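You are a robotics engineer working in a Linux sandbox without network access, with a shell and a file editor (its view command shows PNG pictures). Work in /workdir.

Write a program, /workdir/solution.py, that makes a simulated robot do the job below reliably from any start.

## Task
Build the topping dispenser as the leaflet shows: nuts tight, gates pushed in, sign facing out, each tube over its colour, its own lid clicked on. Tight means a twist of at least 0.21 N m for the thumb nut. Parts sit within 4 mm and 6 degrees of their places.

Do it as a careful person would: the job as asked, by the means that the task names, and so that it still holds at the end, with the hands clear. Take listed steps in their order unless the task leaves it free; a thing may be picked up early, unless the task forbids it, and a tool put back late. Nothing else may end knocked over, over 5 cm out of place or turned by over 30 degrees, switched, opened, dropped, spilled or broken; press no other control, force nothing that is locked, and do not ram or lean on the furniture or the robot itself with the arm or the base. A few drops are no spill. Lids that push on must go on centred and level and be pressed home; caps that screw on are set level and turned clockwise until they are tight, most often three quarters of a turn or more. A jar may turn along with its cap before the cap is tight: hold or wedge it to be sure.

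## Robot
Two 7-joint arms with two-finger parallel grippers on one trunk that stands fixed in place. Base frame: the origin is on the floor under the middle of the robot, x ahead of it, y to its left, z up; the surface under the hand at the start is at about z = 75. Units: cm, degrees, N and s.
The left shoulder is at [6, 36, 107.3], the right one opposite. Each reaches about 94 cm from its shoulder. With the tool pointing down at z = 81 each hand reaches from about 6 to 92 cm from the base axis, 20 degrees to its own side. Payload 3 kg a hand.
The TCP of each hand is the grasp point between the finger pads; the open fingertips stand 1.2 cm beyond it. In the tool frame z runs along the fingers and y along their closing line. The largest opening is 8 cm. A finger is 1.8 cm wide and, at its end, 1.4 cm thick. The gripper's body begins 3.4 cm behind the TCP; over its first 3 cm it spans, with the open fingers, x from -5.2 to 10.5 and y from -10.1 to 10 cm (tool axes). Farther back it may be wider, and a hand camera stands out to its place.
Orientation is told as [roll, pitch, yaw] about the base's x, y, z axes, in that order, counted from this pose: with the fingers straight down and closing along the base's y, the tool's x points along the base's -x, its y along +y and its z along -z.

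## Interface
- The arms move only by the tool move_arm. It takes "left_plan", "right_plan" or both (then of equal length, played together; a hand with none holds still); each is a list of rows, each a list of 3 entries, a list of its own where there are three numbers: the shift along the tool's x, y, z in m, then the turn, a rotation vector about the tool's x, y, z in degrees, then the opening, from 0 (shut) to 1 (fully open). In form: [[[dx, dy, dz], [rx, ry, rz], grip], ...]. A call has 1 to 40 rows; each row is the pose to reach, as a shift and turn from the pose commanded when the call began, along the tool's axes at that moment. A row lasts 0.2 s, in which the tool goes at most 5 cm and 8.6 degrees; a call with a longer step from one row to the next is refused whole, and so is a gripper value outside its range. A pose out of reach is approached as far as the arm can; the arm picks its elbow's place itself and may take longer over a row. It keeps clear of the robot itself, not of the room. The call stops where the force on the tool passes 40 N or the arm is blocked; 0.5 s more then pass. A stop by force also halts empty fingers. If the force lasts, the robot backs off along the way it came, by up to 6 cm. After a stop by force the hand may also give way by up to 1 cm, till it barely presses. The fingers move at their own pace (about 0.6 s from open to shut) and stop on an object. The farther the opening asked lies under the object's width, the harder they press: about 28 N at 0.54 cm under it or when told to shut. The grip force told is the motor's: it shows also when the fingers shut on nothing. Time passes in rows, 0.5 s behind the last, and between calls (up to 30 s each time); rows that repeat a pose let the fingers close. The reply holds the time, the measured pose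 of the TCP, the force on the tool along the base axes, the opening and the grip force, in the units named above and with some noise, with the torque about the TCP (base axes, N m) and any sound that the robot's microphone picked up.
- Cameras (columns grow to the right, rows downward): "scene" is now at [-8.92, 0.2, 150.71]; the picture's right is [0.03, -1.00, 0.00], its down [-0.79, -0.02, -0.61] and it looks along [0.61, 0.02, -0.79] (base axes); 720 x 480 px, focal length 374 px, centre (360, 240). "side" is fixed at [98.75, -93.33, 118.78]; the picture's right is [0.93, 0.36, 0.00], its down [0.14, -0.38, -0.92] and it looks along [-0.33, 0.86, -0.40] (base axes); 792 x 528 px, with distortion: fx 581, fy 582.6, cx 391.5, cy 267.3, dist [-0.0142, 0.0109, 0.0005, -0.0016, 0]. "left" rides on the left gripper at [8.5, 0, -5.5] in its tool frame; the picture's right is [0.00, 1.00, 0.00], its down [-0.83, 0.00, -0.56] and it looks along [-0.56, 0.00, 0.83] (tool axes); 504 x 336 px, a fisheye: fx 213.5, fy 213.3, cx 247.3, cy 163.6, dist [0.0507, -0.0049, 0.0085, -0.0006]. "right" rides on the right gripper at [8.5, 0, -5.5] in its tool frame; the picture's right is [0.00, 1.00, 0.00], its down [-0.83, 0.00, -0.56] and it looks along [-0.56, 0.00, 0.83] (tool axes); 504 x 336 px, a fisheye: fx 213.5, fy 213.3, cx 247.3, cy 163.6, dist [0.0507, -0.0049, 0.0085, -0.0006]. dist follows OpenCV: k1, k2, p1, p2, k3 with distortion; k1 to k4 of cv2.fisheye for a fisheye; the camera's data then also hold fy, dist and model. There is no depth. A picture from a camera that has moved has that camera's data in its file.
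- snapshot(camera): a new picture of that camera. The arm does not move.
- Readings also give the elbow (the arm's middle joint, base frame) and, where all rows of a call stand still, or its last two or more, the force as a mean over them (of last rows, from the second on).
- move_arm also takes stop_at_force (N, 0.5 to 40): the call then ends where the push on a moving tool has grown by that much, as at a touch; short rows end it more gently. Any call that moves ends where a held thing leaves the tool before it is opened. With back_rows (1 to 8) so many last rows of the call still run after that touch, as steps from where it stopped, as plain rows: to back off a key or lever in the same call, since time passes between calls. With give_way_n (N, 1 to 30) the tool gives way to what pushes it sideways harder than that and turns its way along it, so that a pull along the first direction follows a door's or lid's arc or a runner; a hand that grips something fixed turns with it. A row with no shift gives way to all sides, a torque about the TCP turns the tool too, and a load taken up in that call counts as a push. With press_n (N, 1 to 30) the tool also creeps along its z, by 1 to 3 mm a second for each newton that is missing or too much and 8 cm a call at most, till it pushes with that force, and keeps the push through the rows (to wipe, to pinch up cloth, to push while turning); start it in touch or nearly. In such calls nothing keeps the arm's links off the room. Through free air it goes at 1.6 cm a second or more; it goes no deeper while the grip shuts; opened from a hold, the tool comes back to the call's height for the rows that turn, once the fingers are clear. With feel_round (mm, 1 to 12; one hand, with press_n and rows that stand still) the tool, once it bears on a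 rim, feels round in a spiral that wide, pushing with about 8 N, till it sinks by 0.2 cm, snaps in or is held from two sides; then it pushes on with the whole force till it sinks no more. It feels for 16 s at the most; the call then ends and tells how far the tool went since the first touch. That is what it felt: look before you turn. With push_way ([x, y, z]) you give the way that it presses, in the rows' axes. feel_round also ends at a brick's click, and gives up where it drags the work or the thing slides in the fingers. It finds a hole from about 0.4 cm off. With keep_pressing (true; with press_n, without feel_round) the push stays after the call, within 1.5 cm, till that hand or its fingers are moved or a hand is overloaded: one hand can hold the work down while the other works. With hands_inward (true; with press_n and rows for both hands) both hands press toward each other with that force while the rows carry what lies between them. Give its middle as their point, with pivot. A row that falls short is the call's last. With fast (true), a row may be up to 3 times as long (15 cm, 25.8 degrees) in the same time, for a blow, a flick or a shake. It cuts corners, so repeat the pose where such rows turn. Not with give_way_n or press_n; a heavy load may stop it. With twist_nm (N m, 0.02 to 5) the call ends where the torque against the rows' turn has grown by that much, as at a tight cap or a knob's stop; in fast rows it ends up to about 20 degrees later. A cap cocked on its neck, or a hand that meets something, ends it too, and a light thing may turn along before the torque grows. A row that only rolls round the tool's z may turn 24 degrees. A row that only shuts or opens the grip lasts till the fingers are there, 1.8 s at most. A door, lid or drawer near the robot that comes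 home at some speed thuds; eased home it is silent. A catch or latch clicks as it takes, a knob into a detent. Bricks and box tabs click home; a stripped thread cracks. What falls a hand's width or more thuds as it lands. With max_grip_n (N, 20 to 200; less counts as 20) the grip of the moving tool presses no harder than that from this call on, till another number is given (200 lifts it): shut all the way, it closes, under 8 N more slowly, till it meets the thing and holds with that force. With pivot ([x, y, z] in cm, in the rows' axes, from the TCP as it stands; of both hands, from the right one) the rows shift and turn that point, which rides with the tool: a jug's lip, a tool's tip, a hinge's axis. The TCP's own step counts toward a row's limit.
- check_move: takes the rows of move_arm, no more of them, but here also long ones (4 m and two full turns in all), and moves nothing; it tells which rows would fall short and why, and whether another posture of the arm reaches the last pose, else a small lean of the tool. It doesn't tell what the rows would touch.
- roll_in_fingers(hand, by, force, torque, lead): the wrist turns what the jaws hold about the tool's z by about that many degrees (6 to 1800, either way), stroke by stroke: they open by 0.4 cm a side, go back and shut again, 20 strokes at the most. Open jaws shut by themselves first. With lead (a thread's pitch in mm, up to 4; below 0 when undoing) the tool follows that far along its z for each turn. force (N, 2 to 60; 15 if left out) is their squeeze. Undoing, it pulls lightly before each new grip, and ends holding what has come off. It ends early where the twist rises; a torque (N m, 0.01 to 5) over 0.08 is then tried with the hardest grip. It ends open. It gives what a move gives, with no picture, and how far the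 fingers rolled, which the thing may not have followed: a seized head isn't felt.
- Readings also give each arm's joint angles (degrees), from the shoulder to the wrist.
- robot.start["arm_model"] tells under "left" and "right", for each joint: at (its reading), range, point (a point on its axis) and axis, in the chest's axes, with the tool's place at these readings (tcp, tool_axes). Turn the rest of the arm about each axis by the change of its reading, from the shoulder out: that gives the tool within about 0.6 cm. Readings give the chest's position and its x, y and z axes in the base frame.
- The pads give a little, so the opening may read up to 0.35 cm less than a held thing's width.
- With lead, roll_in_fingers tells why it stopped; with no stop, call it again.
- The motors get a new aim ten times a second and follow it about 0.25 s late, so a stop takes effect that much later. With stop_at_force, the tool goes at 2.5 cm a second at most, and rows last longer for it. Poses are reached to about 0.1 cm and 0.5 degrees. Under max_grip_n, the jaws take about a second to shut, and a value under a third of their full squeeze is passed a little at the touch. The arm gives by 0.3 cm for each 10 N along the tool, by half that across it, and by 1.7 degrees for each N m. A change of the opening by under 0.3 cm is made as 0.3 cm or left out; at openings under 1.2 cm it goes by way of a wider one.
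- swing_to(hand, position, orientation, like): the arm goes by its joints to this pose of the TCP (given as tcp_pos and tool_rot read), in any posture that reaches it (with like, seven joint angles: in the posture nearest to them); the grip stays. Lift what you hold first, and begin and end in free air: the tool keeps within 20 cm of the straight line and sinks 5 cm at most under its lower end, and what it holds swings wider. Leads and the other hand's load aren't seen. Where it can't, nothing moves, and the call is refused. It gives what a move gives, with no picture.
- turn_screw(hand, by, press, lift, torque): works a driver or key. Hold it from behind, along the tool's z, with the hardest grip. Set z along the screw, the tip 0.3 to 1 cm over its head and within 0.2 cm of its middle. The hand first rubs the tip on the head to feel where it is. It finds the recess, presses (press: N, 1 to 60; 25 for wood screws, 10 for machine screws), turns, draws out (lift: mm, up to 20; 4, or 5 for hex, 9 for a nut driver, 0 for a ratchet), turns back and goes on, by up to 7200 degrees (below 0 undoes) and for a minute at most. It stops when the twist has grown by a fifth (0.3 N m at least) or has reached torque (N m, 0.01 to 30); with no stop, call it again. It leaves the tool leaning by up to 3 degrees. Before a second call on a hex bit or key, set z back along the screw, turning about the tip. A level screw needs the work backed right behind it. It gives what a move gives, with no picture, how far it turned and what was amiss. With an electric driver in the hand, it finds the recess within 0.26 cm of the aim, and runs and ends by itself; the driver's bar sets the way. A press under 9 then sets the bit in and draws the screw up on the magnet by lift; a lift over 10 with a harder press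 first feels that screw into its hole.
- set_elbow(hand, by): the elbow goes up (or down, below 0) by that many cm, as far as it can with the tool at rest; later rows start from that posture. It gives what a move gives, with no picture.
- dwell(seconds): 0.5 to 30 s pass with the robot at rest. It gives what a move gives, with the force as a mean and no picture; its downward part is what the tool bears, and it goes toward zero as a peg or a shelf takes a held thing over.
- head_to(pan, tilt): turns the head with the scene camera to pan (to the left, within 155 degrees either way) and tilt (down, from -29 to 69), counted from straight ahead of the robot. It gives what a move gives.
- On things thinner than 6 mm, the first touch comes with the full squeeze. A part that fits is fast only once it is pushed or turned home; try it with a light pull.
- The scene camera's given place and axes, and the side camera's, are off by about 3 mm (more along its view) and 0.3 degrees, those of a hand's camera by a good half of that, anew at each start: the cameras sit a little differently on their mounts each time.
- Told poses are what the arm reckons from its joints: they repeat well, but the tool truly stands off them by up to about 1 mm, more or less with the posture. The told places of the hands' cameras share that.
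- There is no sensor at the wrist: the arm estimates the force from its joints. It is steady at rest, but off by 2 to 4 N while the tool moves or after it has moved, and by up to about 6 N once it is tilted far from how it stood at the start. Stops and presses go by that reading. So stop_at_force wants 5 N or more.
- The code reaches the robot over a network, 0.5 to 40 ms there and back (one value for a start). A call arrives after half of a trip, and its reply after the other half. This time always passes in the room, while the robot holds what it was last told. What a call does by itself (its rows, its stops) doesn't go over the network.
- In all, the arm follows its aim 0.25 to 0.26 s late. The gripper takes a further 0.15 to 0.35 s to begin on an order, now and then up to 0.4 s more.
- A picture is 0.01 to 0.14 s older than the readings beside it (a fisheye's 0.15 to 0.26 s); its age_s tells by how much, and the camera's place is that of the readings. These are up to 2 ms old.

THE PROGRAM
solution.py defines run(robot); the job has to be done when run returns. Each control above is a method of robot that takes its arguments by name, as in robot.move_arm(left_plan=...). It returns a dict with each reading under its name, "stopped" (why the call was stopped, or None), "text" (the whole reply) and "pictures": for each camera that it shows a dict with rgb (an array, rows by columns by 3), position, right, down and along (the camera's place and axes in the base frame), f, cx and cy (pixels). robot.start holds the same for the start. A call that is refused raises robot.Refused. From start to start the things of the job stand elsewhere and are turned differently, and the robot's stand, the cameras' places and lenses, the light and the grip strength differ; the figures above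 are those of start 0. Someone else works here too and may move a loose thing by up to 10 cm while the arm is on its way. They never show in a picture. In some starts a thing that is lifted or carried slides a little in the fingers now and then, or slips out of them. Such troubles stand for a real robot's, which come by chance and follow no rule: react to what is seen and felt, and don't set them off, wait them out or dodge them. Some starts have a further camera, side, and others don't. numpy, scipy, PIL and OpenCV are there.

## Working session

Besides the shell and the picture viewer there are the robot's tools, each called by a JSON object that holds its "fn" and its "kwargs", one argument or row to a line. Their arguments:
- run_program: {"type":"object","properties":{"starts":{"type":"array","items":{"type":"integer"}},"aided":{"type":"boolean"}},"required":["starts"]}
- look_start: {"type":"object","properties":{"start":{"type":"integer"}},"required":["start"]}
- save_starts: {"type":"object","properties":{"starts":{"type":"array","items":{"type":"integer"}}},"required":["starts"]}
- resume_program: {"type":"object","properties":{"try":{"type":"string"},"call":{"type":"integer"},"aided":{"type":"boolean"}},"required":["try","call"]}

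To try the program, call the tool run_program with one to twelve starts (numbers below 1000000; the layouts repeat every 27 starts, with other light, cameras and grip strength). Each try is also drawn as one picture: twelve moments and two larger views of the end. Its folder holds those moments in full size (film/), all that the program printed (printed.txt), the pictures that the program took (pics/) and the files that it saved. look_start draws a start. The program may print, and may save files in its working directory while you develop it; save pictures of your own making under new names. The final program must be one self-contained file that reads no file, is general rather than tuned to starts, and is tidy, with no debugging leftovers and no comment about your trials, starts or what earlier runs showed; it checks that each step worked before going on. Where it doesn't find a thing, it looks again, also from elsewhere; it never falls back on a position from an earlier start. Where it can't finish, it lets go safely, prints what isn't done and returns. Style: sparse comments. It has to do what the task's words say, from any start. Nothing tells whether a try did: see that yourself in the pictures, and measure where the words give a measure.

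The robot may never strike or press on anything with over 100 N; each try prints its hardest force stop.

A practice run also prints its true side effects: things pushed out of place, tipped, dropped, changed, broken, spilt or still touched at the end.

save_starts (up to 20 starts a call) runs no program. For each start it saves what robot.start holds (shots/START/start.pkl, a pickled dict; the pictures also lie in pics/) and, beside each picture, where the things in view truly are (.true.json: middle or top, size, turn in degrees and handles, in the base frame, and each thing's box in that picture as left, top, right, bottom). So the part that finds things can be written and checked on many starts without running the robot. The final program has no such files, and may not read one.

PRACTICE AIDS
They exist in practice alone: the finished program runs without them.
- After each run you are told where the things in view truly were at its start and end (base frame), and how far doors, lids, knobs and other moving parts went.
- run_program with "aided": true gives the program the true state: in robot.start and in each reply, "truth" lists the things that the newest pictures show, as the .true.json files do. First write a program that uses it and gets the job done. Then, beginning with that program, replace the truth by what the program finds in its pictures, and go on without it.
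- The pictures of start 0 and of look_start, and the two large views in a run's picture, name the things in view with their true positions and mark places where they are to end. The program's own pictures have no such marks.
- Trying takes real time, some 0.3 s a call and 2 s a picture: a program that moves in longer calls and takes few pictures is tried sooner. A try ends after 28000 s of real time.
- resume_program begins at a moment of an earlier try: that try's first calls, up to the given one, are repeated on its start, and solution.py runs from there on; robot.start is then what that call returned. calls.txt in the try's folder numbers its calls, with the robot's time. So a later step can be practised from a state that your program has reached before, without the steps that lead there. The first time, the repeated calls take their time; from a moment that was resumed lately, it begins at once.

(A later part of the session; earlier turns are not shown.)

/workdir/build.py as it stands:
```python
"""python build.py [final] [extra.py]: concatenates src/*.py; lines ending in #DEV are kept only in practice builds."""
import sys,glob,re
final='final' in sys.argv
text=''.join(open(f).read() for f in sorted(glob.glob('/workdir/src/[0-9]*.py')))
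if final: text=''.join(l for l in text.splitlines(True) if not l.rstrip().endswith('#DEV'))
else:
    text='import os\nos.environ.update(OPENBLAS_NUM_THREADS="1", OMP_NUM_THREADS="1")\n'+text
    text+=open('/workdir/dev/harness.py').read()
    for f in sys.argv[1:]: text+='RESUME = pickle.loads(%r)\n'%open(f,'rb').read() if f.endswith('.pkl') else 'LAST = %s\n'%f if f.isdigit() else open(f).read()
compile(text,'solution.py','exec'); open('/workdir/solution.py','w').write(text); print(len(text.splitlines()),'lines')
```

View /workdir/runs/048_start157/film.png

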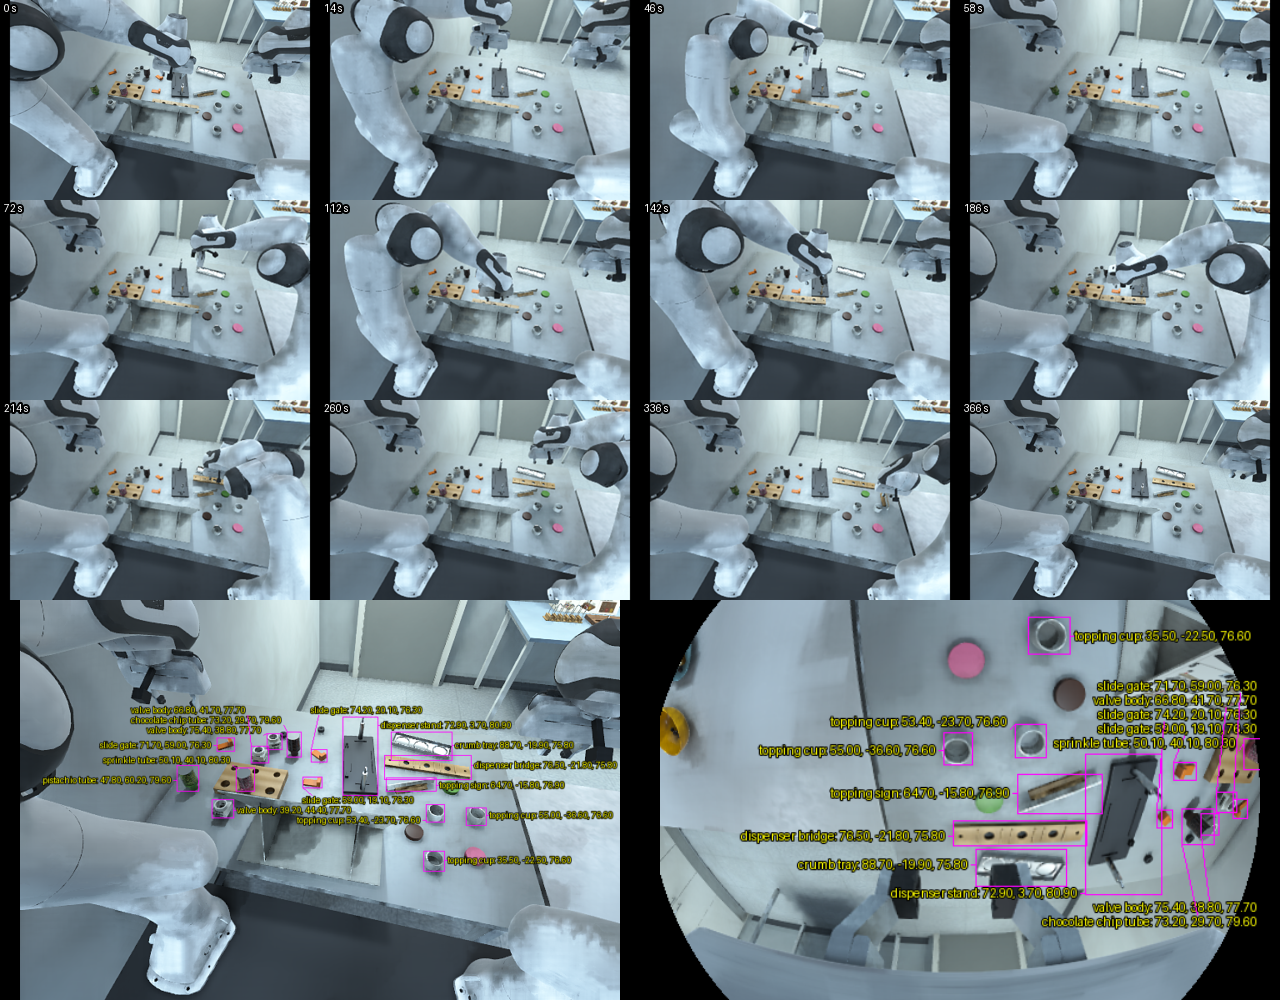

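```bash
cd /workdir && for s in 161 163 165 168 158 164; do echo "== $s"; sed -n '/STEP 1 flip/,$p' runs/048_start$s/log.txt | grep -vE "^\[[0-9]+ [0-9]+s\]   (refit|seen)|elbow|move_arm|File|^    " | cut -c1-240 | head -40; done
```

```text
== 161
[34 182s] STEP 1 flip
[34 201s]  take bridge (84.22 -8.31 76.35|99.3 t180.0) right Grip(centre=(np.float64(4.289572369704812e-16), np.float64(-1.1493874523372615e-16), np.float64(0.35)), width=np.float64(6.978535847498572), yaws=(75, 255), cost=np.float64(1.6226
[43 220s]   gripped 5.56 31.4 [ 0.8 -0.2  0.2] [-0.01 -0.01  0.01  0.19  0.34  0.14]
[44 233s]   carry [0, 0, 0, 0, 0, 0, 2, 3, 4, 4, 6, 6, 6, 4, 4, 2, 2, 1] 
[47 244s]   hold [-0. -0.] 0.29 gap 5.56
[51 257s]  take bridge (61.85 -49.90 76.60|0.0 t180.0) right Grip(centre=(3, 0, 0.3), width=5.6, yaws=(0, 180), cost=3, play=1.6, pitches=(-180, 180), rough=True, slant=(180, 0, 0)) lean 30 15.53
[61 346s]   searched bridge [ 61.85 -49.9   75.8 ] [('(61.85 -49.90 76.60|0.0 t180.0)', 1.0), ('(60.95 -49.40 75.00|155.1 t0.0)', 0.68)]
[61 348s] Traceback (most recent call last):
<run_path>.Trouble: there is no way to take the bridge

[61 348s] end; cpu 52.94
== 163
[34 180s] STEP 1 flip
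[34 190s]  take bridge (58.12 10.20 76.35|86.2 t180.0) left Grip(centre=(3, 0, 0.3), width=5.6, yaws=(0, 180), cost=3, play=1.6, pitches=(-180, 180), rough=True, slant=(180, 0, 0)) lean 30 17.12
[45 399s]   searched bridge [58.2  10.27 75.55] [('(58.20 10.27 76.35|86.3 t180.0)', 1.0), ('(58.11 10.19 75.00|86.2 t0.0)', 0.63)]
[45 401s] Traceback (most recent call last):
<run_path>.Trouble: there is no way to take the bridge

[45 401s] end; cpu 70.79
== 165
[35 147s] STEP 1 flip
[35 154s]  take bridge (50.11 8.40 76.35|83.2 t180.0) left Grip(centre=(6, 0, 0.3), width=5.6, yaws=(0, 180), cost=6, play=1.6, pitches=(-180, 180), rough=True, slant=(180, 0, 0)) lean 30 24.99
[46 339s]   searched bridge [50.11  8.24 75.55] [('(50.11 8.24 76.35|83.2 t180.0)', 1.0), ('(50.04 8.44 75.00|83.2 t0.0)', 0.6)]
[46 341s] Traceback (most recent call last):
<run_path>.Trouble: there is no way to take the bridge

[46 341s] end; cpu 65.84
== 168
[35 180s] STEP 1 flip
[35 190s]  take bridge (49.96 1.93 76.35|80.4 t180.0) left Grip(centre=(6, 0, 0.3), width=5.6, yaws=(0, 180), cost=6, play=1.6, pitches=(-180, 180), rough=True, slant=(180, 0, 0)) lean 30 24.28
[43 213s]     swing_to {'hand': 'left', 'position': [46.0, 50.0, 112.0], 'orientation': [0, 0, 0], 'like': [-19.29, -23.69, 0.0, 135.39, -0.0, 68.3, -19.29]} left [46.01, 49.96, 112.02] F [0.7, -1.8, -1.0] T [0.22, 0.07, -0.11] gap 8.00 
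[49 398s]   searched bridge [49.9   1.71 75.55] [('(49.90 1.71 76.35|80.4 t180.0)', 1.0), ('(50.99 -6.66 75.00|79.9 t0.0)', 0.53)]
[49 401s] Traceback (most recent call last):
<run_path>.Trouble: there is no way to take the bridge

[49 401s] end; cpu 69.22
== 158
[36 144s] STEP 1 flip
[36 155s]  take bridge (75.37 -21.90 76.35|96.3 t180.0) right Grip(centre=(6, 0, 0.3), width=5.6, yaws=(0, 180), cost=6, play=1.6, pitches=(-180, 180), rough=True, slant=(180, 0, 0)) lean 10 14.27
[48 175s]   gripped 5.55 43.9 [ 0.8 -0.4  1.4] [ 0.03 -0.03  0.   -0.02  0.2  -0.08]
[49 193s]   carry [2, 2, 6, 9, 12, 14, 14, 13, 10, 7, 6, 6, 6, 4, 1] 
[51 201s]   hold [-0.04  0.06] 0.37 SLID [ 0.   -0.    0.18  0.    0.06  0.  ] 0.66 SLID [-0.03 -0.    0.17  0.11  0.03  0.07] 0.59 SLID [-0.03 -0.    0.18  0.12  0.16  0.06] 0.54 SLID [-0.23 -0.01  1.86  0.02  2.76 -0.17] 0.03 gap 5.55
[55 214s]  take bridge (39.62 -5.23 76.60|90.0 t180.0) left Grip(centre=(3, 0, 0.3), width=5.6, yaws=(0, 180), cost=3, play=1.6, pitches=(-180, 180), rough=True, slant=(180, 0, 0)) lean 30 15.94
[65 232s]   gripped 5.55 44.2 [ 1.2  1.4 -0.7] [-0.05 -0.07  0.05  0.2   0.    0.05]
[67 240s]   carry [-8, -5, -3, -1, 0, 0, 0, 0, 0, 0, 0, 0, 0, 0, 0, 3, 6, 6, 6, 6] 
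[70 249s]   hold [-0.19 -0.12] 0.28 SLID [ 0.01 -0.01  0.58 -0.   -0.7  -0.  ] 0.60 SLID [-0.28  0.02  0.49  0.33  0.15 -0.17] 0.64 SLID [ 0.76  0.01  1.09  0.33  0.15 -0.17] 0.59 SLID [ 1.8   0.    1.69  0.33  0.16 -0.17] 0.59 gap 5.55
[78 270s]   carry [-3, -1, 0, 0, 0, 0, 0, 0, 0, 0, 0, 0, 0, 0, 0, 0, -2, -4, -7, -9, -12, -15, -17, -20, -22, -25, -27] 
[80 279s]   hold [0.07 0.02] 0.43 SLID [ 0.04 -0.03  0.3   0.    0.73 -0.  ] 0.66 SLID [ 0.08 -0.02  0.27  0.4   0.12  0.03] 0.65 SLID [ 0.07 -0.02  0.29  0.35  0.28 -0.  ] 0.60 SLID [ 0.05 -0.02  0.31  0.32  0.48 -0.03] 0.59 gap 5.55
[84 285s] OVER (37.12 -5.23 75.00|90.0 t0.0)
[91 399s]   searched bridge [37.12 -5.23 75.8 ] [('(37.12 -5.23 75.00|90.0 t0.0)', 1.0), ('(37.07 -5.16 76.60|90.2 t180.0)', 0.66)]
[91 399s] FOUND (37.07 -5.16 76.60|90.2 t180.0)
[91 406s]  take bridge (37.07 -5.16 76.60|90.2 t180.0) left Grip(centre=(3, 0, 0.3), width=5.6, yaws=(0, 180), cost=3, play=1.6, pitches=(-180, 180), rough=True, slant=(180, 0, 0)) lean 30 15.93
[93 421s]     swing_to {'hand': 'right', 'position': [46.0, -50.0, 112.0], 'orientation': [0, 0, 0], 'like': [-19.3, -23.67, 0.0, 135.37, 0.0, 68.3, -19.3]} right [45.99, -49.97, 111.99] F [1.1, -0.5, 0.2] T [0.07, -0.02, 0.04] gap 7.96 
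[103 434s]   gripped 5.55 44.2 [0.8 1.2 0.8] [-0.    0.01 -0.02  0.1   0.09 -0.  ]
[105 439s]   carry [-8, -5, -3, -1, 0, 0, 0, 0, 0, 0, 0, 0, 0, 0, 0, 0, 3, 6, 6, 6, 6] 
[108 448s]   hold [-0.24  0.01] 0.68 SLID [-0.    0.01  0.22 -0.    0.19 -0.  ] 0.71 SLID [-0.1   0.    0.17 -0.11  0.19 -0.01] 0.63 SLID [ 0.94  0.    0.77 -0.13  0.19 -0.01] 0.58 SLID [ 1.99  0.    1.36 -0.14  0.18 -0.02] 0.58 gap 5.55
[114 465s]   carry [-3, -1, 0, 0, 0, 0, 0, 0, 0, 0, 0, 0, 0, 0, 0, -2, -4, -7, -9, -12, -15, -17, -20, -22, -25, -27] 
[116 474s]   hold [-0.24 -0.04] 0.56 gap 5.55
[120 480s] OVER (37.12 -5.23 75.00|90.0 t0.0)
[127 537s]   searched bridge [37.12 -5.23 75.8 ] [('(37.12 -5.23 75.00|90.0 t0.0)', 1.0), ('(37.08 -5.24 75.00|90.5 t0.0)', 0.68)]
[127 537s] FOUND (37.08 -5.24 75.00|90.5 t0.0)
[127 539s]  take sign holder (67.99 6.85 75.00|83.3 t0.0) left Grip(centre=(0, 0, 1.95), width=1.9, yaws=(0, 180), cost=0, play=1.6, pitches=(-20, 20), rough=False, slant=(0, 0, 0)) lean 0 0.65
[129 552s]     swing_to {'hand': 'right', 'position': [46.0, -50.0, 112.0], 'orientation': [0, 0, 0], 'like': [-19.3, -23.67, 0.0, 135.37, 0.0, 68.3, -19.3]} right [45.96, -49.96, 111.97] F [-1.0, -0.5, 1.2] T [0.11, -0.14, -0.12] gap 8.00 
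[139 567s]   gripped 1.80 43.7 [ 0.5 -0.2 -1.4] [-0.08 -0.   -0.05 -0.32 -0.16  0.06]
[140 568s]   carry [0, 0, 0, 0, 0, 0, 0, 0, 0, 0, 0] 
[141 574s] TROUBLE the sign holder has slipped
[158 648s]   searched sign holder [61.22 24.94 76.6 ] [('(61.24 24.92 75.00|149.8 t0.1)', 1.0), ('(61.91 24.36 75.00|149.8 t0.1)', 0.5)]
[158 669s]   searched sign holder [61.98 24.35 76.6 ] [('(61.96 24.36 75.00|-30.2 t0.0)', 0.5), ('(61.96 24.36 75.00|-30.2 t0.0)', 0.5)]
[158 670s]  take sign holder (61.91 24.36 75.00|149.8 t0.1) left Grip(centre=(0, 0, 1.95), width=1.9, yaws=(0, 180), cost=0, play=1.6, pitches=(-20, 20), rough=False, slant=(0, 0, 0)) lean 0 0.49
[168 694s]   gripped 1.80 43.6 [ 0.6  0.4 -0.6] [ 0.02  0.    0.05  0.    0.   -0.22]
[169 695s]   carry [0, 0, 0, 0, 0, 0, 0, 0] 
[171 702s]   hold [0.02 0.01] 0.56 gap 1.80
[175 707s]  take sign holder (64.13 3.75 75.00|150.0 t0.0) left Grip(centre=(0, 0, 1.95), width=1.9, yaws=(0, 180), cost=0, play=1.6, pitches=(-20, 20), rough=False, slant=(0, 0, 0)) lean 0 0.49
[185 718s]   gripped 1.80 44.2 [ 0.5 -0.7  0. ] [-0.02  0.02 -0.02  0.4  -0.11 -0.18]
[186 719s]   carry [0, 0, 0, 0, 0, 0, 0, 0, 0, 0, 0] 
[189 726s]   hold [-0.02  0.02] 0.61 gap 1.80
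[194 734s] end; cpu 124.09
== 164
[34 211s] STEP 1 flip
[34 229s]  take bridge (57.58 2.96 76.35|89.8 t180.0) left Grip(centre=(3, 0, 0.3), width=5.6, yaws=(0, 180), cost=3, play=1.6, pitches=(-180, 180), rough=True, slant=(180, 0, 0)) lean 30 21.00
[47 261s]   gripped 5.57 30.5 [0.  0.4 0.8] [-0.03 -0.03 -0.01  0.   -0.   -0.19]
[48 270s]   carry [-14, -11, -9, -6, -4, -1, 0, 0, 0, 0, 0, 0, 0, 0, 0, 0, 2, 2, 4, 4, 4, 6] 
[51 281s]   hold [-0.44 -0.02] 0.65 SLID [-0.01 -0.02  0.31 -0.   -0.23 -0.  ] 0.73 SLID [-0.14 -0.01  0.24  0.25 -0.14 -0.08] 0.68 SLID [ 0.9  -0.02  0.84  0.27 -0.15 -0.07] 0.63 SLID [ 1.93 -0.02  1.44  0.3  -0.15 -0.06] 0.63 gap 5.57
[58 301s]     swing_to {'hand': 'left', 'position': [46.0, 47.35, 112.0], 'orientation': [0, 0, 0], 'like': [-15.86, -25.11, 0.0, 136.62, -0.0, 68.49, -15.86]} left [46.0, 47.33, 112.0] F [0.5, 0.7, -0.7] T [-0.22, 0.24, 0.07] gap 7.97 
[58 302s]   carry [-9, -7, -4, -2, 0, 0, 0, 0, 0, 0, 0, 0, 0, 0, 0, 0, 0, -2, -4, -7, -9, -12, -14, -17, -20, -22, -25, -27] 
[60 312s]   hold [-0.2 -0. ] 0.37 SLID [ 0.01  0.04  0.04  0.   -1.32  0.  ] 0.60 SLID [-0.14  0.01  0.21 -0.32 -0.28 -0.01] 0.64 SLID [-0.16  0.02  0.24 -0.38 -0.14 -0.06] 0.59 SLID [-0.18  0.02  0.27 -0.4  -0.01 -0.09] 0.58 gap 5.56
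[64 317s] OVER (53.28 -20.64 75.00|90.0 t0.0)
[71 445s]   searched bridge [ 53.28 -20.64  75.8 ] [('(53.28 -20.64 75.00|90.0 t0.0)', 1.0), ('(53.31 -20.63 76.60|89.9 t180.0)', 0.63)]
[71 445s] FOUND (53.31 -20.63 76.60|89.9 t180.0)
[71 453s]  take bridge (53.31 -20.63 76.60|89.9 t180.0) left Grip(centre=(3, 0, 0.3), width=5.6, yaws=(0, 180), cost=3, play=1.6, pitches=(-180, 180), rough=True, slant=(180, 0, 0)) lean 30 19.20
[72 481s]   no way False
[72 483s]  take bridge (53.31 -20.63 76.60|89.9 t180.0) left Grip(centre=(3, 0, 0.3), width=5.6, yaws=(0, 180), cost=3, play=1.6, pitches=(-180, 180), rough=True, slant=(180, 0, 0)) lean 30 21.82
[80 510s]     swing_to {'hand': 'left', 'position': [46.0, 47.35, 112.0], 'orientation': [0, 0, 0], 'like': [-15.86, -25.11, 0.0, 136.62, -0.0, 68.49, -15.86]} left [45.98, 47.3, 112.02] F [1.0, 0.0, -1.9] T [-0.1, 0.26, 0.0] gap 7.97 
[86 616s]   searched bridge [ 53.39 -20.6   75.8 ] [('(53.39 -20.60 76.60|90.2 t180.0)', 1.0), ('(53.35 -12.64 76.60|90.2 t180.0)', 0.66)]
[86 620s]  take bridge (53.35 -12.64 76.60|90.2 t180.0) left Grip(centre=(3, 0, 0.3), width=5.6, yaws=(0, 180), cost=3, play=1.6, pitches=(-180, 180), rough=True, slant=(180, 0, 0)) lean 30 18.99
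[97 649s]   gripped 5.57 30.5 [0.7 1.1 2.3] [ 0.09  0.01  0.05  0.1   0.17 -0.05]
[99 654s]   carry [-8, -6, -3, -1, 0, 0, 0, 0, 0, 0, 0, 0, 1, 2, 2, 2, 3, 4, 4, 6, 6] 
[102 665s]   hold [-0.21  0.01] 0.70 SLID [-0.    0.01  0.15 -0.    0.01 -0.  ] 0.73 SLID [-0.06 -0.01  0.11 -0.13 -0.01  0.08] 0.67 SLID [ 0.97 -0.    0.71 -0.11 -0.    0.09] 0.62 SLID [ 2.01 -0.    1.32 -0.08 -0.01  0.1 ] 0.62 gap 5.57
[108 682s]   carry [-3, -1, 0, 0, 0, 0, 0, 0, 0, 0, 0, 0, 0, 0, 0, 0, 0, 0, 0, 0, 0, 0, 0, 0, 0, 0, 0, -2, -4, -7, -9, -12, -15, -17, -20, -22, -25, -27] 
[110 693s]   hold [-0.25 -0.01] 0.11 SLID [-0.23  0.02  0.85 -0.   -4.14 -0.  ] 0.62 SLID [-0.18  0.04  0.77 -0.09 -4.89 -0.23] 0.61 SLID [-0.2   0.04  0.8  -0.16 -4.65 -0.28] 0.55 SLID [-0.22  0.03  0.85 -0.11 -4.3  -0.2 ] 0.52 gap 5.56
[114 698s] OVER (53.28 -17.64 75.00|-90.0 t0.0)
[121 740s]   searched bridge [ 53.28 -17.64  75.8 ] [('(53.28 -17.64 75.00|-90.0 t0.0)', 1.0), ('(53.32 -17.65 75.00|90.3 t0.0)', 0.64)]
[121 740s] FOUND (53.32 -17.65 75.00|90.3 t0.0)
[121 740s]  take sign holder (74.27 -29.54 75.00|61.7 t0.0) right Grip(centre=(0, 0, 1.95), width=1.9, yaws=(0, 180), cost=0, play=1.6, pitches=(-20, 20), rough=False, slant=(0, 0, 0)) lean 0 0.50
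[130 785s]   searched sign holder [ 74.26 -29.57  76.6 ] [('(74.27 -29.54 75.00|61.7 t0.0)', 1.0), ('(74.49 -29.69 75.00|62.9 t0.0)', 0.43)]
[130 804s]   searched sign holder [ 74.21 -29.58  76.6 ] [('(74.22 -29.56 75.00|60.4 t0.0)', 0.43), ('(74.49 -29.69 75.00|62.9 t0.0)', 0.43)]
[130 805s]  take sign holder (74.49 -29.69 75.00|62.9 t0.0) right Grip(centre=(0, 0, 1.95), width=1.9, yaws=(0, 180), cost=0, play=1.6, pitches=(-20, 20), rough=False, slant=(0, 0, 0)) lean 0 0.50
[140 826s]   gripped 1.82 29.6 [ 0.8 -0.3  3.1] [ 0.04  0.02 -0.07  0.22 -0.   -0.16]
[141 828s]   carry [0, 0, 0, 0, 0, 0, 0, 0, 0, 0, 0] 
[143 834s]   hold [0.08 0.01] 0.51 gap 1.82
[147 839s]  take sign holder (68.25 -47.65 75.00|0.0 t0.0) right Grip(centre=(0, 0, 1.95), width=1.9, yaws=(0, 180), cost=0, play=1.6, pitches=(-20, 20), rough=False, slant=(0, 0, 0)) lean 0 0.50
[157 851s]   gripped 1.82 30.1 [0.3 0.7 1.4] [ 0.02  0.01  0.03  0.1   0.3  -0.18]
[158 852s]   carry [0, 0, 0, 0, 0, 0, 0, 0, 0, 0, 0] 
[160 858s]   hold [0.04 0.01] 0.56 gap 1.82
[165 866s] end; cpu 178.07
```

```bash
cd /workdir && sed -n 1,330p src/60_plan.py
```

```text
# ---------------------------------------------------------------- planning

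PITCHES = [0] + [side * angle for angle in (10, 15, 20, 30, 38, 41, 45, 52, 60, 75, 90, 105, 120, 130, 150) for side in SIDES]
FIXTURES = (LEAFLET, EASEL_FOOT, RACK)
FURNITURE = (*FIXTURES, HOLDER, SIGN)
IN_CLIPS = shift(0, CLIP_Y, BASE_TOP)
SIGN_SPAN, SIGN_LEAN, SIGN_SPLAY = 14.15, 26.5, 6
BRACES = ((PITCH, ROW_Y, 13.9, 0), (14.3, -4.6, BASE_TOP, 0.3), (POST_X, ROW_Y, 12.4, 1.5))  # x, y, z and a cost
BRACE_GAP = 1.5
MOST_INWARD = 60
POST_GRIP_Z, POST_WIDTH, POST_LIFT = 8.9, 1.8, 0.4


@dataclass
class Seat:
    """Where a part belongs on its parent, how deep it goes in along which of its axes, and how much of that is stiff."""
    parent: Thing
    offset: np.ndarray
    depth: float
    stiff: float = 0.0
    axis: tuple = (0, 0, -1)
    gripping: bool = False
    hands: list = None

    def pose(self, short=0.0):
        return self.parent.pose @ self.offset @ shift(*-short * np.array(self.axis))

    def hover(self, hand, height=6):
        return raised(self.pose(self.depth + 1.5) @ inverse(hand.hold), height)

    def has_hold_of(self, thing):
        short = (self.pose() - thing.pose)[:3, 3] @ self.way
        distance, angle = apart(self.pose(short), thing.pose)
        return self.gripping and -1 < short < self.depth and distance < 0.8 and angle < 15

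    @property
    def way(self):
        return self.pose()[:3, :3] @ self.axis


@dataclass
class Grasp:
    """A way to bring a part to a goal: take is the tool in the part's frame, hold the part in the tool's."""
    cost: float
    hand: Hand
    grip: Grip
    take: np.ndarray
    hold: np.ndarray
    goal: np.ndarray


@dataclass
class Stroke:
    """A level move of the shut fingertips that pushes a part from behind, or drags it by pressing on its top."""
    cost: float
    hand: Hand
    tool: np.ndarray
    way: np.ndarray
    pressing: bool


@lru_cache(maxsize=8192)
def tool_on_part(grip, yaw, pitch):
    return turn(*grip.slant) @ pointing_down(grip.centre, yaw, pitch)


def tips_at(point, yaw, pitch):
    return pointing_down(point, yaw, pitch) @ shift(0.9 * np.sign(pitch), 0, -FINGERTIP)


class Site:
    """A pose in which a part is taken or put, with the best tool pose there for each way of holding it."""

    def __init__(self, rig, thing, pose, most_lean=60, ignored=(), foreseen=(), makeshift=False):
        self.rig, self.part, self.most_lean = rig, Thing(thing.kind, pose), most_lean
        self.things = [rig.bench.wall, *rig.bench.others(thing, *rig.bench.riders(thing), *ignored), *foreseen]
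        self.hands, self.run_up, self.exact = rig.hands, [np.zeros(3)], False
        self.grips = makeshift_grips(self.part) if makeshift else thing.kind.grips
        if pose is thing.pose and any(other.kind in SMALL and thing.bears(other) for other in self.things):
            self.grips = ()
        self.turns = pose @ np.array(thing.kind.symmetries[:1 if makeshift else None])
        self.stance = lru_cache(maxsize=None)(self.stance)

    def strain(self, hand, tool, spare=0.4):
        if lean_of(tool) > self.most_lean + 3 or hand not in self.hands:
            return np.inf
        joints, slack = hand.posture(tool)[:2]
        if joints[0] > MOST_INWARD or slack < spare or (slack := min(slack, hand.slack(raised(tool, 12)))) < spare:
            return np.inf
        failures = [angle for distance, angle in (apart(pose, tool) for pose in hand.failures) if distance < 3]
        if len(failures) > 2:
            return np.inf
        return ((lean_of(tool) / 20) ** 2 + 1.5 / (slack + 0.5) + abs(joints[6]) / 400
                + max(-hand.side * tool[1, 3], 0) / 20 + sum(1 + 5 * ramp(angle, 90, 0) for angle in failures))

    def crowding(self, hand, tool, gap):
        own = hand.balls(tool, gap)
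        if over_table(own) < 0.1 or (not hand.load and self.rig.rooms(own, [self.part])[0] < 0.1):
            return np.inf
        if self.rig.rooms(np.vstack([own[::9], own[-ARM_BALLS:]]), self.things).min() < 0.35:
            return np.inf
        own = np.vstack([own + (*offset, 0) for offset in self.run_up])
        rooms = self.rig.rooms(own, self.things)
        other = self.rig.other(hand)
        if rooms.min() < 0.35 or self.rig.arms_apart({hand: raised(tool, 20), other: other.rest}) < 2:
            return np.inf
        if not self.rig.free_above(own, [thing for thing in self.things if thing.centre[2] > tool[2, 3]], 0.2):
            return np.inf
        above = np.vstack([coarse(own) + (0, 0, height, 0) for height in range(0, 26, 3)])
        approach = self.rig.rooms(above, self.rig.bench.every(LEAFLET)).min()
        return np.inf if approach < -0.2 else (np.maximum(2 - rooms, 0) ** 2).sum() + (3 - approach) ** 2 / 2

    def effort(self, hand, tool):
        """What it costs to have the shut fingers in a pose."""
        strain = self.strain(hand, tool, 0.05)
        return strain + self.crowding(hand, tool, 0) if strain < np.inf else strain

    def stance(self, hand, grip, yaw, pitch):
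        best = np.inf, None
        if not grip.pitches[0] <= pitch <= grip.pitches[1] or (grip.rough and self.exact):
            return best
        tools = self.turns @ tool_on_part(grip, yaw, pitch)
        tools = tools[tools[:, 2, 2] < -np.cos(np.radians(self.most_lean + 3))]
        for strain, k in sorted((self.strain(hand, tool, 0.05 if grip.rough else 0.4), k) for k, tool in enumerate(tools)):
            if strain >= best[0]:
                break
            cost = strain + self.crowding(hand, tools[k], grip.width + grip.play)
            if cost < best[0]:
                best = cost, tools[k]
        return best

    def open_to(self, hand):
        return any(self.stance(hand, grip, yaw, pitch)[1] is not None
                   for pitch in PITCHES for grip in self.grips for yaw in grip.yaws)

    def open(self):
        return any(map(self.open_to, self.hands))

    def takers(self):
        return list(filter(self.open_to, self.hands))


def post_of(stand, side):
    return apply(stand, (side * POST_X, ROW_Y, POST_GRIP_Z))


def post_travel(start, goal):
    return sum(np.linalg.norm(post_of(goal, side) - post_of(start, side)) for side in SIDES)


def swivelled(pose, pivot, angle):
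    return shift(*pivot) @ turn(z=angle) @ shift(*-pivot) @ pose


def heel_of(stand, side):
    """The point about which the stand turns while its other end is lifted."""
    return apply(stand, (side * 16.8, 0, POST_GRIP_Z))


def towed(stand, side, goal):
    """The stand's poses as a post is drawn straight till that end is where it is in the goal."""
    way, poses = np.zeros(3), [stand]
    for _ in range(3):
        way += heel_of(goal, side) - heel_of(poses[-1], side)
        poses, count = [stand], int(np.linalg.norm(way)) + 1
        for _ in range(count):
            post = post_of(poses[-1], side)
            lever = post - heel_of(poses[-1], -side)
            spin = np.cross(lever, way / count)[2] / (lever @ lever)
            poses.append(shift(*way / count) @ swivelled(poses[-1], post, np.degrees(spin)))
    return poses


def swung(stand, side, goal):
    """The stand's poses as a post is led round the far end till the stand is turned like the goal."""
    angle = wrapped(yaw_of(goal) - yaw_of(stand))
    return [swivelled(stand, heel_of(stand, -side), part) for part in np.linspace(0, angle, int(abs(angle) / 2) + 2)]


@dataclass
class Draw:
    """One move of the stand by the post on one side."""
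    course: callable
    side: int
    start: np.ndarray
    goal: np.ndarray

    @cached_property
    def poses(self):
        return self.course(self.start, self.side, self.goal)


def passed_by(draws):
    return [pose for draw in draws for pose in draw.poses]


class Planner:
    """Chooses grasps, stopovers and the stand's place. It moves nothing."""

    def __init__(self, rig):
        self.rig, self.bench = rig, rig.bench
        self.dispenser, self.holder_home, self.sign_tries = Thing(BUILT, self.bench.the(STAND).pose), None, []

    def site(self, thing, pose=None, most_lean=60, **company):
        return Site(self.rig, thing, thing.pose if pose is None else pose, most_lean, **company)

    def imagined(self, things):
        """A planner for a bench with other things on it."""
        rig = copy.copy(self.rig)
        rig.bench = copy.copy(self.bench)
        rig.bench.things = things
        return Planner(rig)

    def finished(self, stand, outline=BUILT):
        return self.imagined([*self.bench.every(*FURNITURE), Thing(STAND, stand), Thing(outline, stand)])

    def shut_in(self, thing, outline):
        """Whether a loose part can be got at now, but not once the dispenser has grown to this outline."""
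        later = self.finished(self.dispenser.pose, STAND if thing.kind is CUP else outline)
        return not later.site(thing, None, 50).open() and self.site(thing, ignored=self.bench.loose).open()

    def target(self, thing, seat):
        site = self.site(thing, seat.pose(), 20)
        site.exact = True
        if seat.gripping:
            seat.hands = site.hands = seat.hands or self.pushers(thing, seat)
            site.run_up = np.outer(spread(-seat.depth - 1, 0, 2.1), seat.way)
        return site

    def pushers(self, thing, seat):
        """The hands that can push a part into its seat while the other one holds the stand."""
        grip, hands = thing.kind.grips[0], []
        for hand in self.rig.hands:
            tool = max((seat.pose() @ pointing_down(grip.centre, yaw) for yaw in grip.yaws), key=hand.slack)
            if any(True for _ in self.braces(self.rig.other(hand), seat, inverse(tool) @ seat.pose(), 1.3)):
                hands.append(hand)
        return hands or self.rig.hands

    def grasp(self, source, target):
        best = None
        for pitch, grip, hand in itertools.product(PITCHES, source.grips, self.rig.hands):
            least_lean = 0 if any(grip.slant) else abs(abs(pitch) - tilt_of(target.part.pose))
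            for yaw in grip.yaws:
                bound = (best.cost if best else 1000) - grip.cost
                if least_lean <= target.most_lean + 3 and (least_lean / 20) ** 2 < bound:
                    first, take = source.stance(hand, grip, yaw, pitch)
                    second, put = target.stance(hand, grip, yaw, pitch) if first < bound else (np.inf, None)
                    if first + second < bound:
                        best = Grasp(first + second + grip.cost, hand, grip, inverse(source.part.pose) @ take,
                                     inverse(put) @ target.part.pose, target.part.pose)
        return best

    def can_carry(self, thing, grasp):
        start, end, other = thing.pose @ grasp.take, grasp.goal @ inverse(grasp.hold), self.rig.other(grasp.hand)
        return self.rig.stops(grasp.hand, raised(start, 2), raised(end, 6), thing, grasp.hold, {other: other.rest})

    def resting_places(self, thing, rest, near, reserved=(), teams=()):
        """Free poses on the table that a hand of each team reaches."""
        kind = self.bench.whole(thing)
        things = [self.bench.wall, *self.bench.others(thing, *self.bench.riders(thing)), *reserved]
        for point in self.bench.free_spots(thing, near, reserved, 3 if tilt_of(rest) < 1 else 6):
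            if all(any(hand.slack(pointing_down(point + 4 * UP)) > 0.5 for hand in team) for team in teams):
                for yaw in range(0, max(kind.period, 1) if tilt_of(rest) < 1 else 360, 30):
                    pose = shift(*point) @ turn(z=yaw) @ rest
                    skin = apply(pose, thinned(kind.shape.skin, 150))
                    if on_table(self.bench.table, skin, 4) and self.rig.rooms(balls(skin, 0.01), things).min() > 1.5:
                        yield pose

    def upendings(self, thing, pose):
        """Grasps that bring an overturned part on end in the air, with its top toward the other hand."""
        source = self.site(thing, pose)
        for hand, height, x, y in itertools.product(source.takers(), (3, 8, 14), (71, 66, 76), (0, -7, 7)):
            site = self.site(thing, shift(x, y, TABLE_Z + height) @ turn(z=90 * hand.side) @ thing.kind.resting(turn(y=-90)))
            site.hands = [hand]
            if self.rig.rooms(balls(site.part.surface(300), 0.01), site.things).min() > 2:
                yield from filter(None, [self.grasp(source, site)])

    def handover(self, thing):
        """The grasps of a hand that brings an overturned part on end and of the other one that takes it there."""
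        for first in self.upendings(thing, thing.pose):
            site = self.site(thing, first.goal)
            site.hands, site.grips = [self.rig.other(first.hand)], OFF_CENTRE
            site.turns = site.turns[[int(inverse(first.hold)[0, 3] > 0)]]  # the half that the first hand leaves free
            upright = self.site(thing, shift(*first.goal[:2, 3], TABLE_Z) @ turn(z=90), ignored=self.bench.things)
            if self.can_carry(thing, first) and (second := self.grasp(site, upright)):
                return first, second
        return None, None

    def righting(self, thing, pose):
        """The first of the moves that set a tipped part upright where it lies."""
        if thing.kind.long and tilt_of(pose) > 130:
            return next(self.upendings(thing, pose), None)
        site = self.site(thing, pose)
        for goal in thing.kind.less_tipped(pose):
            last = tilt_of(thing.kind.settled(goal)) < 20
            grasp = self.grasp(site, self.site(thing, goal, ignored=self.bench.loose if last else ()))
            if grasp and (last or self.righting(thing, thing.kind.settled(goal))):
                return grasp
        return None

    def stopover(self, thing, target=None, reserved=(), makeshift=False):
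        """A move to a place on the table from which the target is in reach, or where the part can be righted."""
        source, kind = self.site(thing, makeshift=makeshift), thing.kind
        teams = [site.takers() for site in (source, target) if site]
        near = [thing.centre, target.part.centre if target else (55, thing.centre[1], TABLE_Z)]
        if tilt_of(thing.pose) > 20:
            near += [(55, thing.centre[1] / 2, TABLE_Z)]
        foreseen = [] if target else [self.dispenser]
        tilt = tilt_of(thing.pose)
        rests = [turn(*tilt_axis(pose) * tilt_of(pose)) for pose in kind.less_tipped(thing.pose)]
        rests += [way for way in kind.tipped if abs(tilt_of(way) - tilt) <= 20]
        for rest in [kind.resting(rest) for rest in rests if tilt - tilt_of(rest) < (75 if makeshift else 105)]:
            options = []
            for count, pose in zip(range(500), self.resting_places(thing, rest, near, reserved, teams)):
                site = self.site(thing, pose, foreseen=foreseen)
                first = second = self.grasp(source, site)
                if first and tilt_of(kind.settled(pose)) > 40:
                    second = self.righting(thing, kind.settled(pose))
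                elif first and target and tilt_of(thing.pose) < 20:
                    second = self.grasp(site, target)
                if second:
                    options.append((first.cost + second.cost + 0.1 * len(options), first))
                if len(options) >= max(6 - count // 15, 1):
                    break
            if options:
                return min(options, key=lambda option: option[0])[1]
        return None if makeshift else self.stopover(thing, target, reserved, True)
```

```bash
cd /workdir && cat dev/dryall.sh && python build.py && (time NOSAVE=1 TO=200 timeout 230 dev/dryall.sh 3 10) 2>&1 | tail -12
```

```text
#!/bin/bash
cd /workdir; L=${@:-$(seq 0 26)}; echo $L | tr ' ' '\n' | xargs -P 2 -n 1 timeout ${TO:-500} python dev/dry.py 2>&1 | sed -u 's/relay://g; s/ _t / /; s/ _r / /; s/ !\([789]\|1[01]\):bridge-[0-9.]*//g; s/ !1[234]:valve body-0.[0-6]//g' | grep --line-buffered "^[0-9d]\|Error\|src/" | stdbuf -oL cut -c1-260
3252 lines

real	3m20.016s
user	6m25.674s
sys	0m9.307s
```

```bash
cd /workdir && cat src/90_run.py
```

```text
# ---------------------------------------------------------------- the leaflet's steps

ATTEMPTS = 10
SIGN_TRIES = sorted(np.linspace(-0.52, 0.52, 9), key=abs)
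OUTLINES = {TRAY: HALF_BUILT, BRIDGE: HALF_BUILT, TUBE: BUILT}


class Builder(Worker):
    def __init__(self, robot):
        super().__init__(robot)
        self.fitted = {}

    def survey(self):
        tour = self.tour()
        for hand, views in tour.items():
            align_with_fingertips(views)
            hand.mount = inverse(views[0].tool) @ views[0].pose
            hand.grey = np.median([view.grey for view in views], axis=0)
            for view in views:
                view.grey = hand.grey
        views = sum(tour.values(), [])
        bench = Bench(views)
        bench.things += bench.search(LARGE + SMALL, views, bench.things)
        self.bench = self.rig.bench = bench
        for kind in (Counter(LARGE + SMALL) - Counter(thing.kind for thing in bench.things)).elements():
            missing = Thing(kind, bench.table.pose)
            self.find_again(missing)
            bench.things.append(missing)
        holder = bench.the(HOLDER)
        bench.things.append(Thing(SIGN, holder.pose @ IN_HOLDER, parent=holder))
        for hand, own in tour.items():
            own += self.look_round(hand, bench.the(STAND).centre + (0, 10 * hand.side, 0))
        views = sum(tour.values(), [])
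        for thing in bench.every(*LARGE, *SMALL):
            self.refit(thing, views)
        calibrate(list(tour.values()), bench.things)
        for hand, own in tour.items():
            log("mount", difference(np.eye(4), inverse(hand.mount) @ inverse(own[0].tool) @ own[0].pose), len(own))  #DEV
            hand.mount = inverse(own[0].tool) @ own[0].pose
        tubes = sorted(bench.every(TUBE), key=lambda tube: pinkness(tube, views, bench.things))
        for tube, flavour in zip(tubes, ("green", "brown", "pink")):
            tube.flavour = flavour
        self.planner = Planner(self.rig)

    def draw_post(self, draw):
        """Slides the stand by a post, lifting that end a little so that it doesn't dig in. Tells whether it did."""
        rig, stand = self.rig, self.bench.the(STAND)
        for _ in range(3):
            draw = replace(draw, start=stand.pose)
            if np.linalg.norm(post_of(draw.poses[-1], draw.side) - post_of(stand.pose, draw.side)) < 0.7:
                return True
            hand, path = self.planner.post_grip(draw)
            if not hand or self.planner.in_the_way(draw.poses, 0.5):
                break
            rig.make_ready(hand)
            rig.travel(hand, raised(path[0], 9), FULLY_OPEN)
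            if self.confirm(stand, hand):
                rig.set_jaws(hand, 4)
                if rig.move(hand, path[0], 0.5, stop_at_force=8) and apart(hand.pose, path[0])[0] > 0.5:
                    raise Trouble("the fingers met something beside the post")
                rig.set_jaws(hand, 0)
                log("  draw", draw.course.__name__, hand.name, P(stand.pose), P(draw.poses[-1]), hand.gap)  #DEV
                if abs(hand.gap - POST_WIDTH) < 0.5:
                    lifted = [raised(tool, POST_LIFT) for tool in path[:1] * 2 + path]
                    rig.play({hand: lifted + path[-1:] * 2}, max_grip_n=FIRM)
                    self.bench.relocate(stand, draw.poses[np.argmin([apart(tool, hand.pose)[0] for tool in path])])
                rig.set_jaws(hand, 4)
                rig.move(hand, raised(hand.pose, 6), 1)
                self.measure_stand(hand)
                return post_travel(stand.pose, draw.poses[-1]) < 8
        return False

    def keep_within_reach(self, outline, reserved):
        for thing in self.bench.loose:
            if self.planner.shut_in(thing, outline):
                self.clear_away(thing, reserved)

    def place_stand(self):
        """Brings the stand to where both hands will reach its front, clearing its way first."""
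        stand, planner = self.bench.the(STAND), self.planner
        for _ in range(5):
            if planner.in_reach(stand.pose, 0.5) and planner.suits_holder(stand.pose, 0.7):
                break
            draws, blocking = planner.stand_move()
            planner.dispenser.pose = draws[-1].goal
            log(" stand", P(stand.pose), [(d.course.__name__, d.side, P(d.poses[-1])) for d in draws], [thing.kind.name for thing in blocking])  #DEV
            reserved = [Thing(STAND, pose) for pose in passed_by(draws)[::-3]]
            for thing in sorted(blocking, key=lambda each: each.kind not in LARGE):
                if thing in planner.in_the_way(passed_by(draws)):
                    self.clear_away(thing, reserved)
            self.keep_within_reach(HALF_BUILT, reserved)
            for draw in draws:
                if not self.draw_post(draw):
                    break
        else:
            raise Trouble("the stand doesn't come within reach")
        planner.dispenser.pose = stand.pose

    def read_sign(self, sign, holder):
        """Measures where the sign stands and which way it faces."""
        views = self.look_round(self.nearer_hand(sign.centre), sign.centre)
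        if not self.refit(holder, views):
            self.find_again(holder)
        blockers = self.bench.blockers(sign)
        labels = [colourfulness(holder.pose @ turn(z=yaw) @ IN_HOLDER, views, blockers) for yaw in (0, 180)]
        log("  labels", labels)  #DEV
        if labels[1] > labels[0]:
            self.bench.relocate(holder, holder.pose @ turn(z=180))
            if self.planner.holder_home is not None:
                self.planner.holder_home = self.planner.holder_home @ turn(z=180)
        self.refit(sign, views)

    def clamp_sign(self, sign, stand):
        """Takes the sign between both hands, as one hand round it would not fit under the bridge."""
        rig, wide, above = self.rig, self.planner.sign_team(stand.pose, 1), self.planner.over_sign(sign.pose)
        self.planner.sign_tries.append(sign.pose)
        for hand in rig.hands:
            rig.park(hand)
        for hand in rig.file_in(above) or rig.hands:
            rig.travel(hand, above[hand], FULLY_OPEN)
        if not self.refit(sign, [rig.look(hand) for hand in rig.hands], FIXED, FAINT):
            raise Trouble("the sign isn't where it was")
        if rig.carry(wide, between(raised(sign.pose, 4), sign.pose, 0.4, 5), stop_at_force=8):
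            raise Trouble("the fingers met something beside the sign")
        slack = self.squeeze(wide, sign)
        for wider in (0.5, 0.2, 0, -0.1, -0.2):
            team = self.planner.sign_team(stand.pose, wider)
            rig.carry(team, [sign.pose] * 3)
            log("  squeeze", wider, self.squeeze(team, sign) - slack, [hand.gap for hand in team])  #DEV
            if wider <= 0 and self.squeeze(team, sign) - slack > 6:
                return team
        rig.carry(wide, [sign.pose] * 2)
        raise Trouble("the sign isn't between the fingers")

    def squeeze(self, team, sign):
        return np.mean([np.sign(offset[0, 3]) * hand.reading("contact_force") @ sign.pose[:3, 0]
                        for hand, offset in team.items()])

    def lead_sign(self, team, sign, seat, ends, **options):
        """Moves the sign till its two ends stand off their places as given. Tells how far it stops above that."""
        _, askew, aslant = np.degrees((ends[1] - ends[-1]) / SIGN_LENGTH)
        goal = sign.pose = seat.pose() @ shift(*(ends[1] + ends[-1]) / 2) @ turn(y=-aslant, z=askew)
        changes = {hand: difference(hand.pose, goal @ offset) for hand, offset in team.items()}
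        self.rig.play({hand: [nudged(hand.pose, change * k / 8) for k in range(1, 9)] for hand, change in changes.items()},
                      **options)
        return max(hand.pose[2, 3] - (goal @ offset)[2, 3] for hand, offset in team.items())

    def walk_in(self, team, sign, seat, first):
        """Lets the sign into its slot end by end, trying each at several places across the mouth."""
        ends = {side: np.array([-0.3 * first, 0, seat.depth + 0.4]) for side in (first, -first)}
        lead = partial(self.lead_sign, team, sign, seat, ends)
        for end in ends.values():
            for across in SIGN_TRIES:
                end[1] = across
                lead()
                end[2] = seat.depth - 0.6
                short = lead(stop_at_force=7)
                log("  sign", first, across, short, self.squeeze(team, sign), [hand.reading("contact_force") for hand in team])  #DEV
                if short < 0.3:
                    break
                end[2] = seat.depth + 0.4
                lead()
            else:
                return False
            ends[1][0] = ends[-1][0] = 0.07 * first
        ends[1][::2] = ends[-1][::2] = 0, 0.12
        return lead(stop_at_force=9) < 0.5

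    def lower_sign(self, team, sign, seat):
        """Carries the sign to a slot and lets it in. Tells whether it is seen there."""
        rig = self.rig
        path = rig.route(team, raised(sign.pose, 2), seat.pose(3), sign)
        if path is None:
            return False
        rig.carry(team, between(sign.pose, raised(sign.pose, 2), 0.4, 5) + path)
        sign.parent = None
        for first in (1, -1, 1):
            held = sign.pose = seat.pose(seat.depth + 0.7)
            rig.carry(team, [held] * 4)
            views = [rig.look(hand) for hand in team]
            self.refit(seat.parent, views, least=SURE)
            self.refit(sign, views, CLAMPED, SEEN, own_axes=True)
            if (self.walk_in({hand: inverse(sign.pose) @ held @ team[hand] for hand in team}, sign, seat, first)
                    and self.sticking_out(sign, seat, [rig.look(hand) for hand in team]) < 0.7):
                sign.parent = seat.parent
                return True
        return False

    def fit_sign(self):
        rig, planner = self.rig, self.planner
        sign, holder, stand = map(self.bench.the, (SIGN, HOLDER, STAND))
        self.measure_stand(*rig.hands)
        self.read_sign(sign, holder)
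        if not (planner.sign_in_reach(sign.pose, 0.4) and planner.sign_way(sign.pose)):
            self.relay(holder, lambda: planner.holder_move(1.5, 0.9, 0.4))
            self.read_sign(sign, holder)
        team = self.clamp_sign(sign, stand)
        for seat in (Seat(stand, IN_CLIPS, 1.2), Seat(holder, IN_HOLDER, 1.0)):
            if self.lower_sign(team, sign, seat):
                break
        wide = planner.sign_team(stand.pose, 1)
        for _ in range(2):
            rig.carry(wide, [sign.pose] * 2)
        rig.carry(wide, between(sign.pose, sign.pose @ shift(0, -0.5, 5), 0.7, 5))
        sign.pose = seat.pose()
        if sign.parent is not stand or not any(self.in_place(sign, hand) for hand in team):
            raise Trouble("the sign isn't in its clips")

    def return_holder(self):
        if self.planner.holder_home is not None:
            grasp = self.fetch(self.bench.the(HOLDER), partial(self.planner.site, pose=self.planner.holder_home))
            self.put_down(grasp.hand, grasp.goal)

    def fit(self, kind, place, parent, offset, depth, finish=None, **options):
        parent = self.bench.the(STAND) if parent is STAND else self.fitted[parent]
        seat, thing = Seat(parent, shift(*offset), depth, **options), self.fitted.get((kind, place))
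        if thing and not self.in_place(thing, self.nearer_hand(thing.centre), seat.stiff):
            del self.fitted[kind, place]
            thing.parent = None
            self.find_again(thing)
        if (kind, place) not in self.fitted:
            if kind in OUTLINES:
                self.keep_within_reach(OUTLINES[kind], [])
            spare = [each for each in self.bench.every(kind) if not each.parent and each.flavour in (None, FLAVOURS[place + 1])]
            strays = list(filter(self.bench.the(STAND).bears, self.bench.loose))
            for stray in strays:
                if stray not in spare:
                    self.clear_away(stray, [])
            self.rig.heard = ""
            self.fitted[kind, place] = self.install([each for each in spare if each in strays] or spare, seat)
        if finish:
            finish(self.fitted[kind, place])

    def steps(self):
        def step(kind, *arguments, **options):
            return kind.name, partial(self.fit, kind, *arguments, **options)

        yield "finding the parts", self.survey
        yield "stand", self.place_stand
        yield step(TRAY, 0, STAND, (0, ROW_Y, BASE_TOP), 0.4)
        for k in COLUMNS:
            yield step(CUP, k, (TRAY, 0), (k * PITCH, 0, TRAY_FLOOR), 0.5)
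        yield step(BRIDGE, 0, STAND, (0, ROW_Y, POST_TOP), 2.3)
        for k in SIDES:
            yield step(NUT, k, (BRIDGE, 0), (k * POST_X, 0, 1.2), 1.12, self.tighten, stiff=1.1)
        for k in COLUMNS:
            yield step(VALVE, k, (BRIDGE, 0), (k * PITCH, 0, -1), 2.2)
        for k in COLUMNS:
            yield step(GATE, k, (VALVE, k), (0, -0.65, 2.76), 5.03, axis=(0, 1, 0), gripping=True)
        for k in COLUMNS:
            yield step(TUBE, k, (VALVE, k), (0, 0, 4.04), 1.46)
        for k, lid in zip(COLUMNS, LIDS):
            yield step(lid, 0, (TUBE, k), (0, 0, 8.4), 0.8, self.click, stiff=0.15)
        yield "sign", self.fit_sign
        yield "putting the sign's holder back", self.return_holder

    def persist(self, step):
        self.blanks.clear()
        for hand in self.rig.hands:
            hand.failures.clear()
        for attempt in range(ATTEMPTS):
            try:
                if attempt and self.planner:
                    self.recover()
                return step()
            except Exception:
                log("TROUBLE", sys.exc_info()[1] if sys.exc_info()[0] is Trouble else traceback.format_exc())  #DEV
                if attempt == ATTEMPTS - 1:
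                    raise

    def withdraw(self):
        for hand, action in itertools.product(self.rig.hands, (self.set_aside, self.lower_load, self.rig.park)):
            with contextlib.suppress(Trouble):
                action(hand)

    def build(self):
        steps = list(self.steps())
        for number, (name, step) in enumerate(steps):
            if skip(self, name): continue  #DEV
            try:
                self.persist(step)
            except Exception as trouble:
                print(f"Stopped, because {trouble}. Not done: {', '.join(name for name, _ in steps[number:])}.")
                break
        if self.bench:
            self.withdraw()


def run(robot):
    Builder(robot).build()
```

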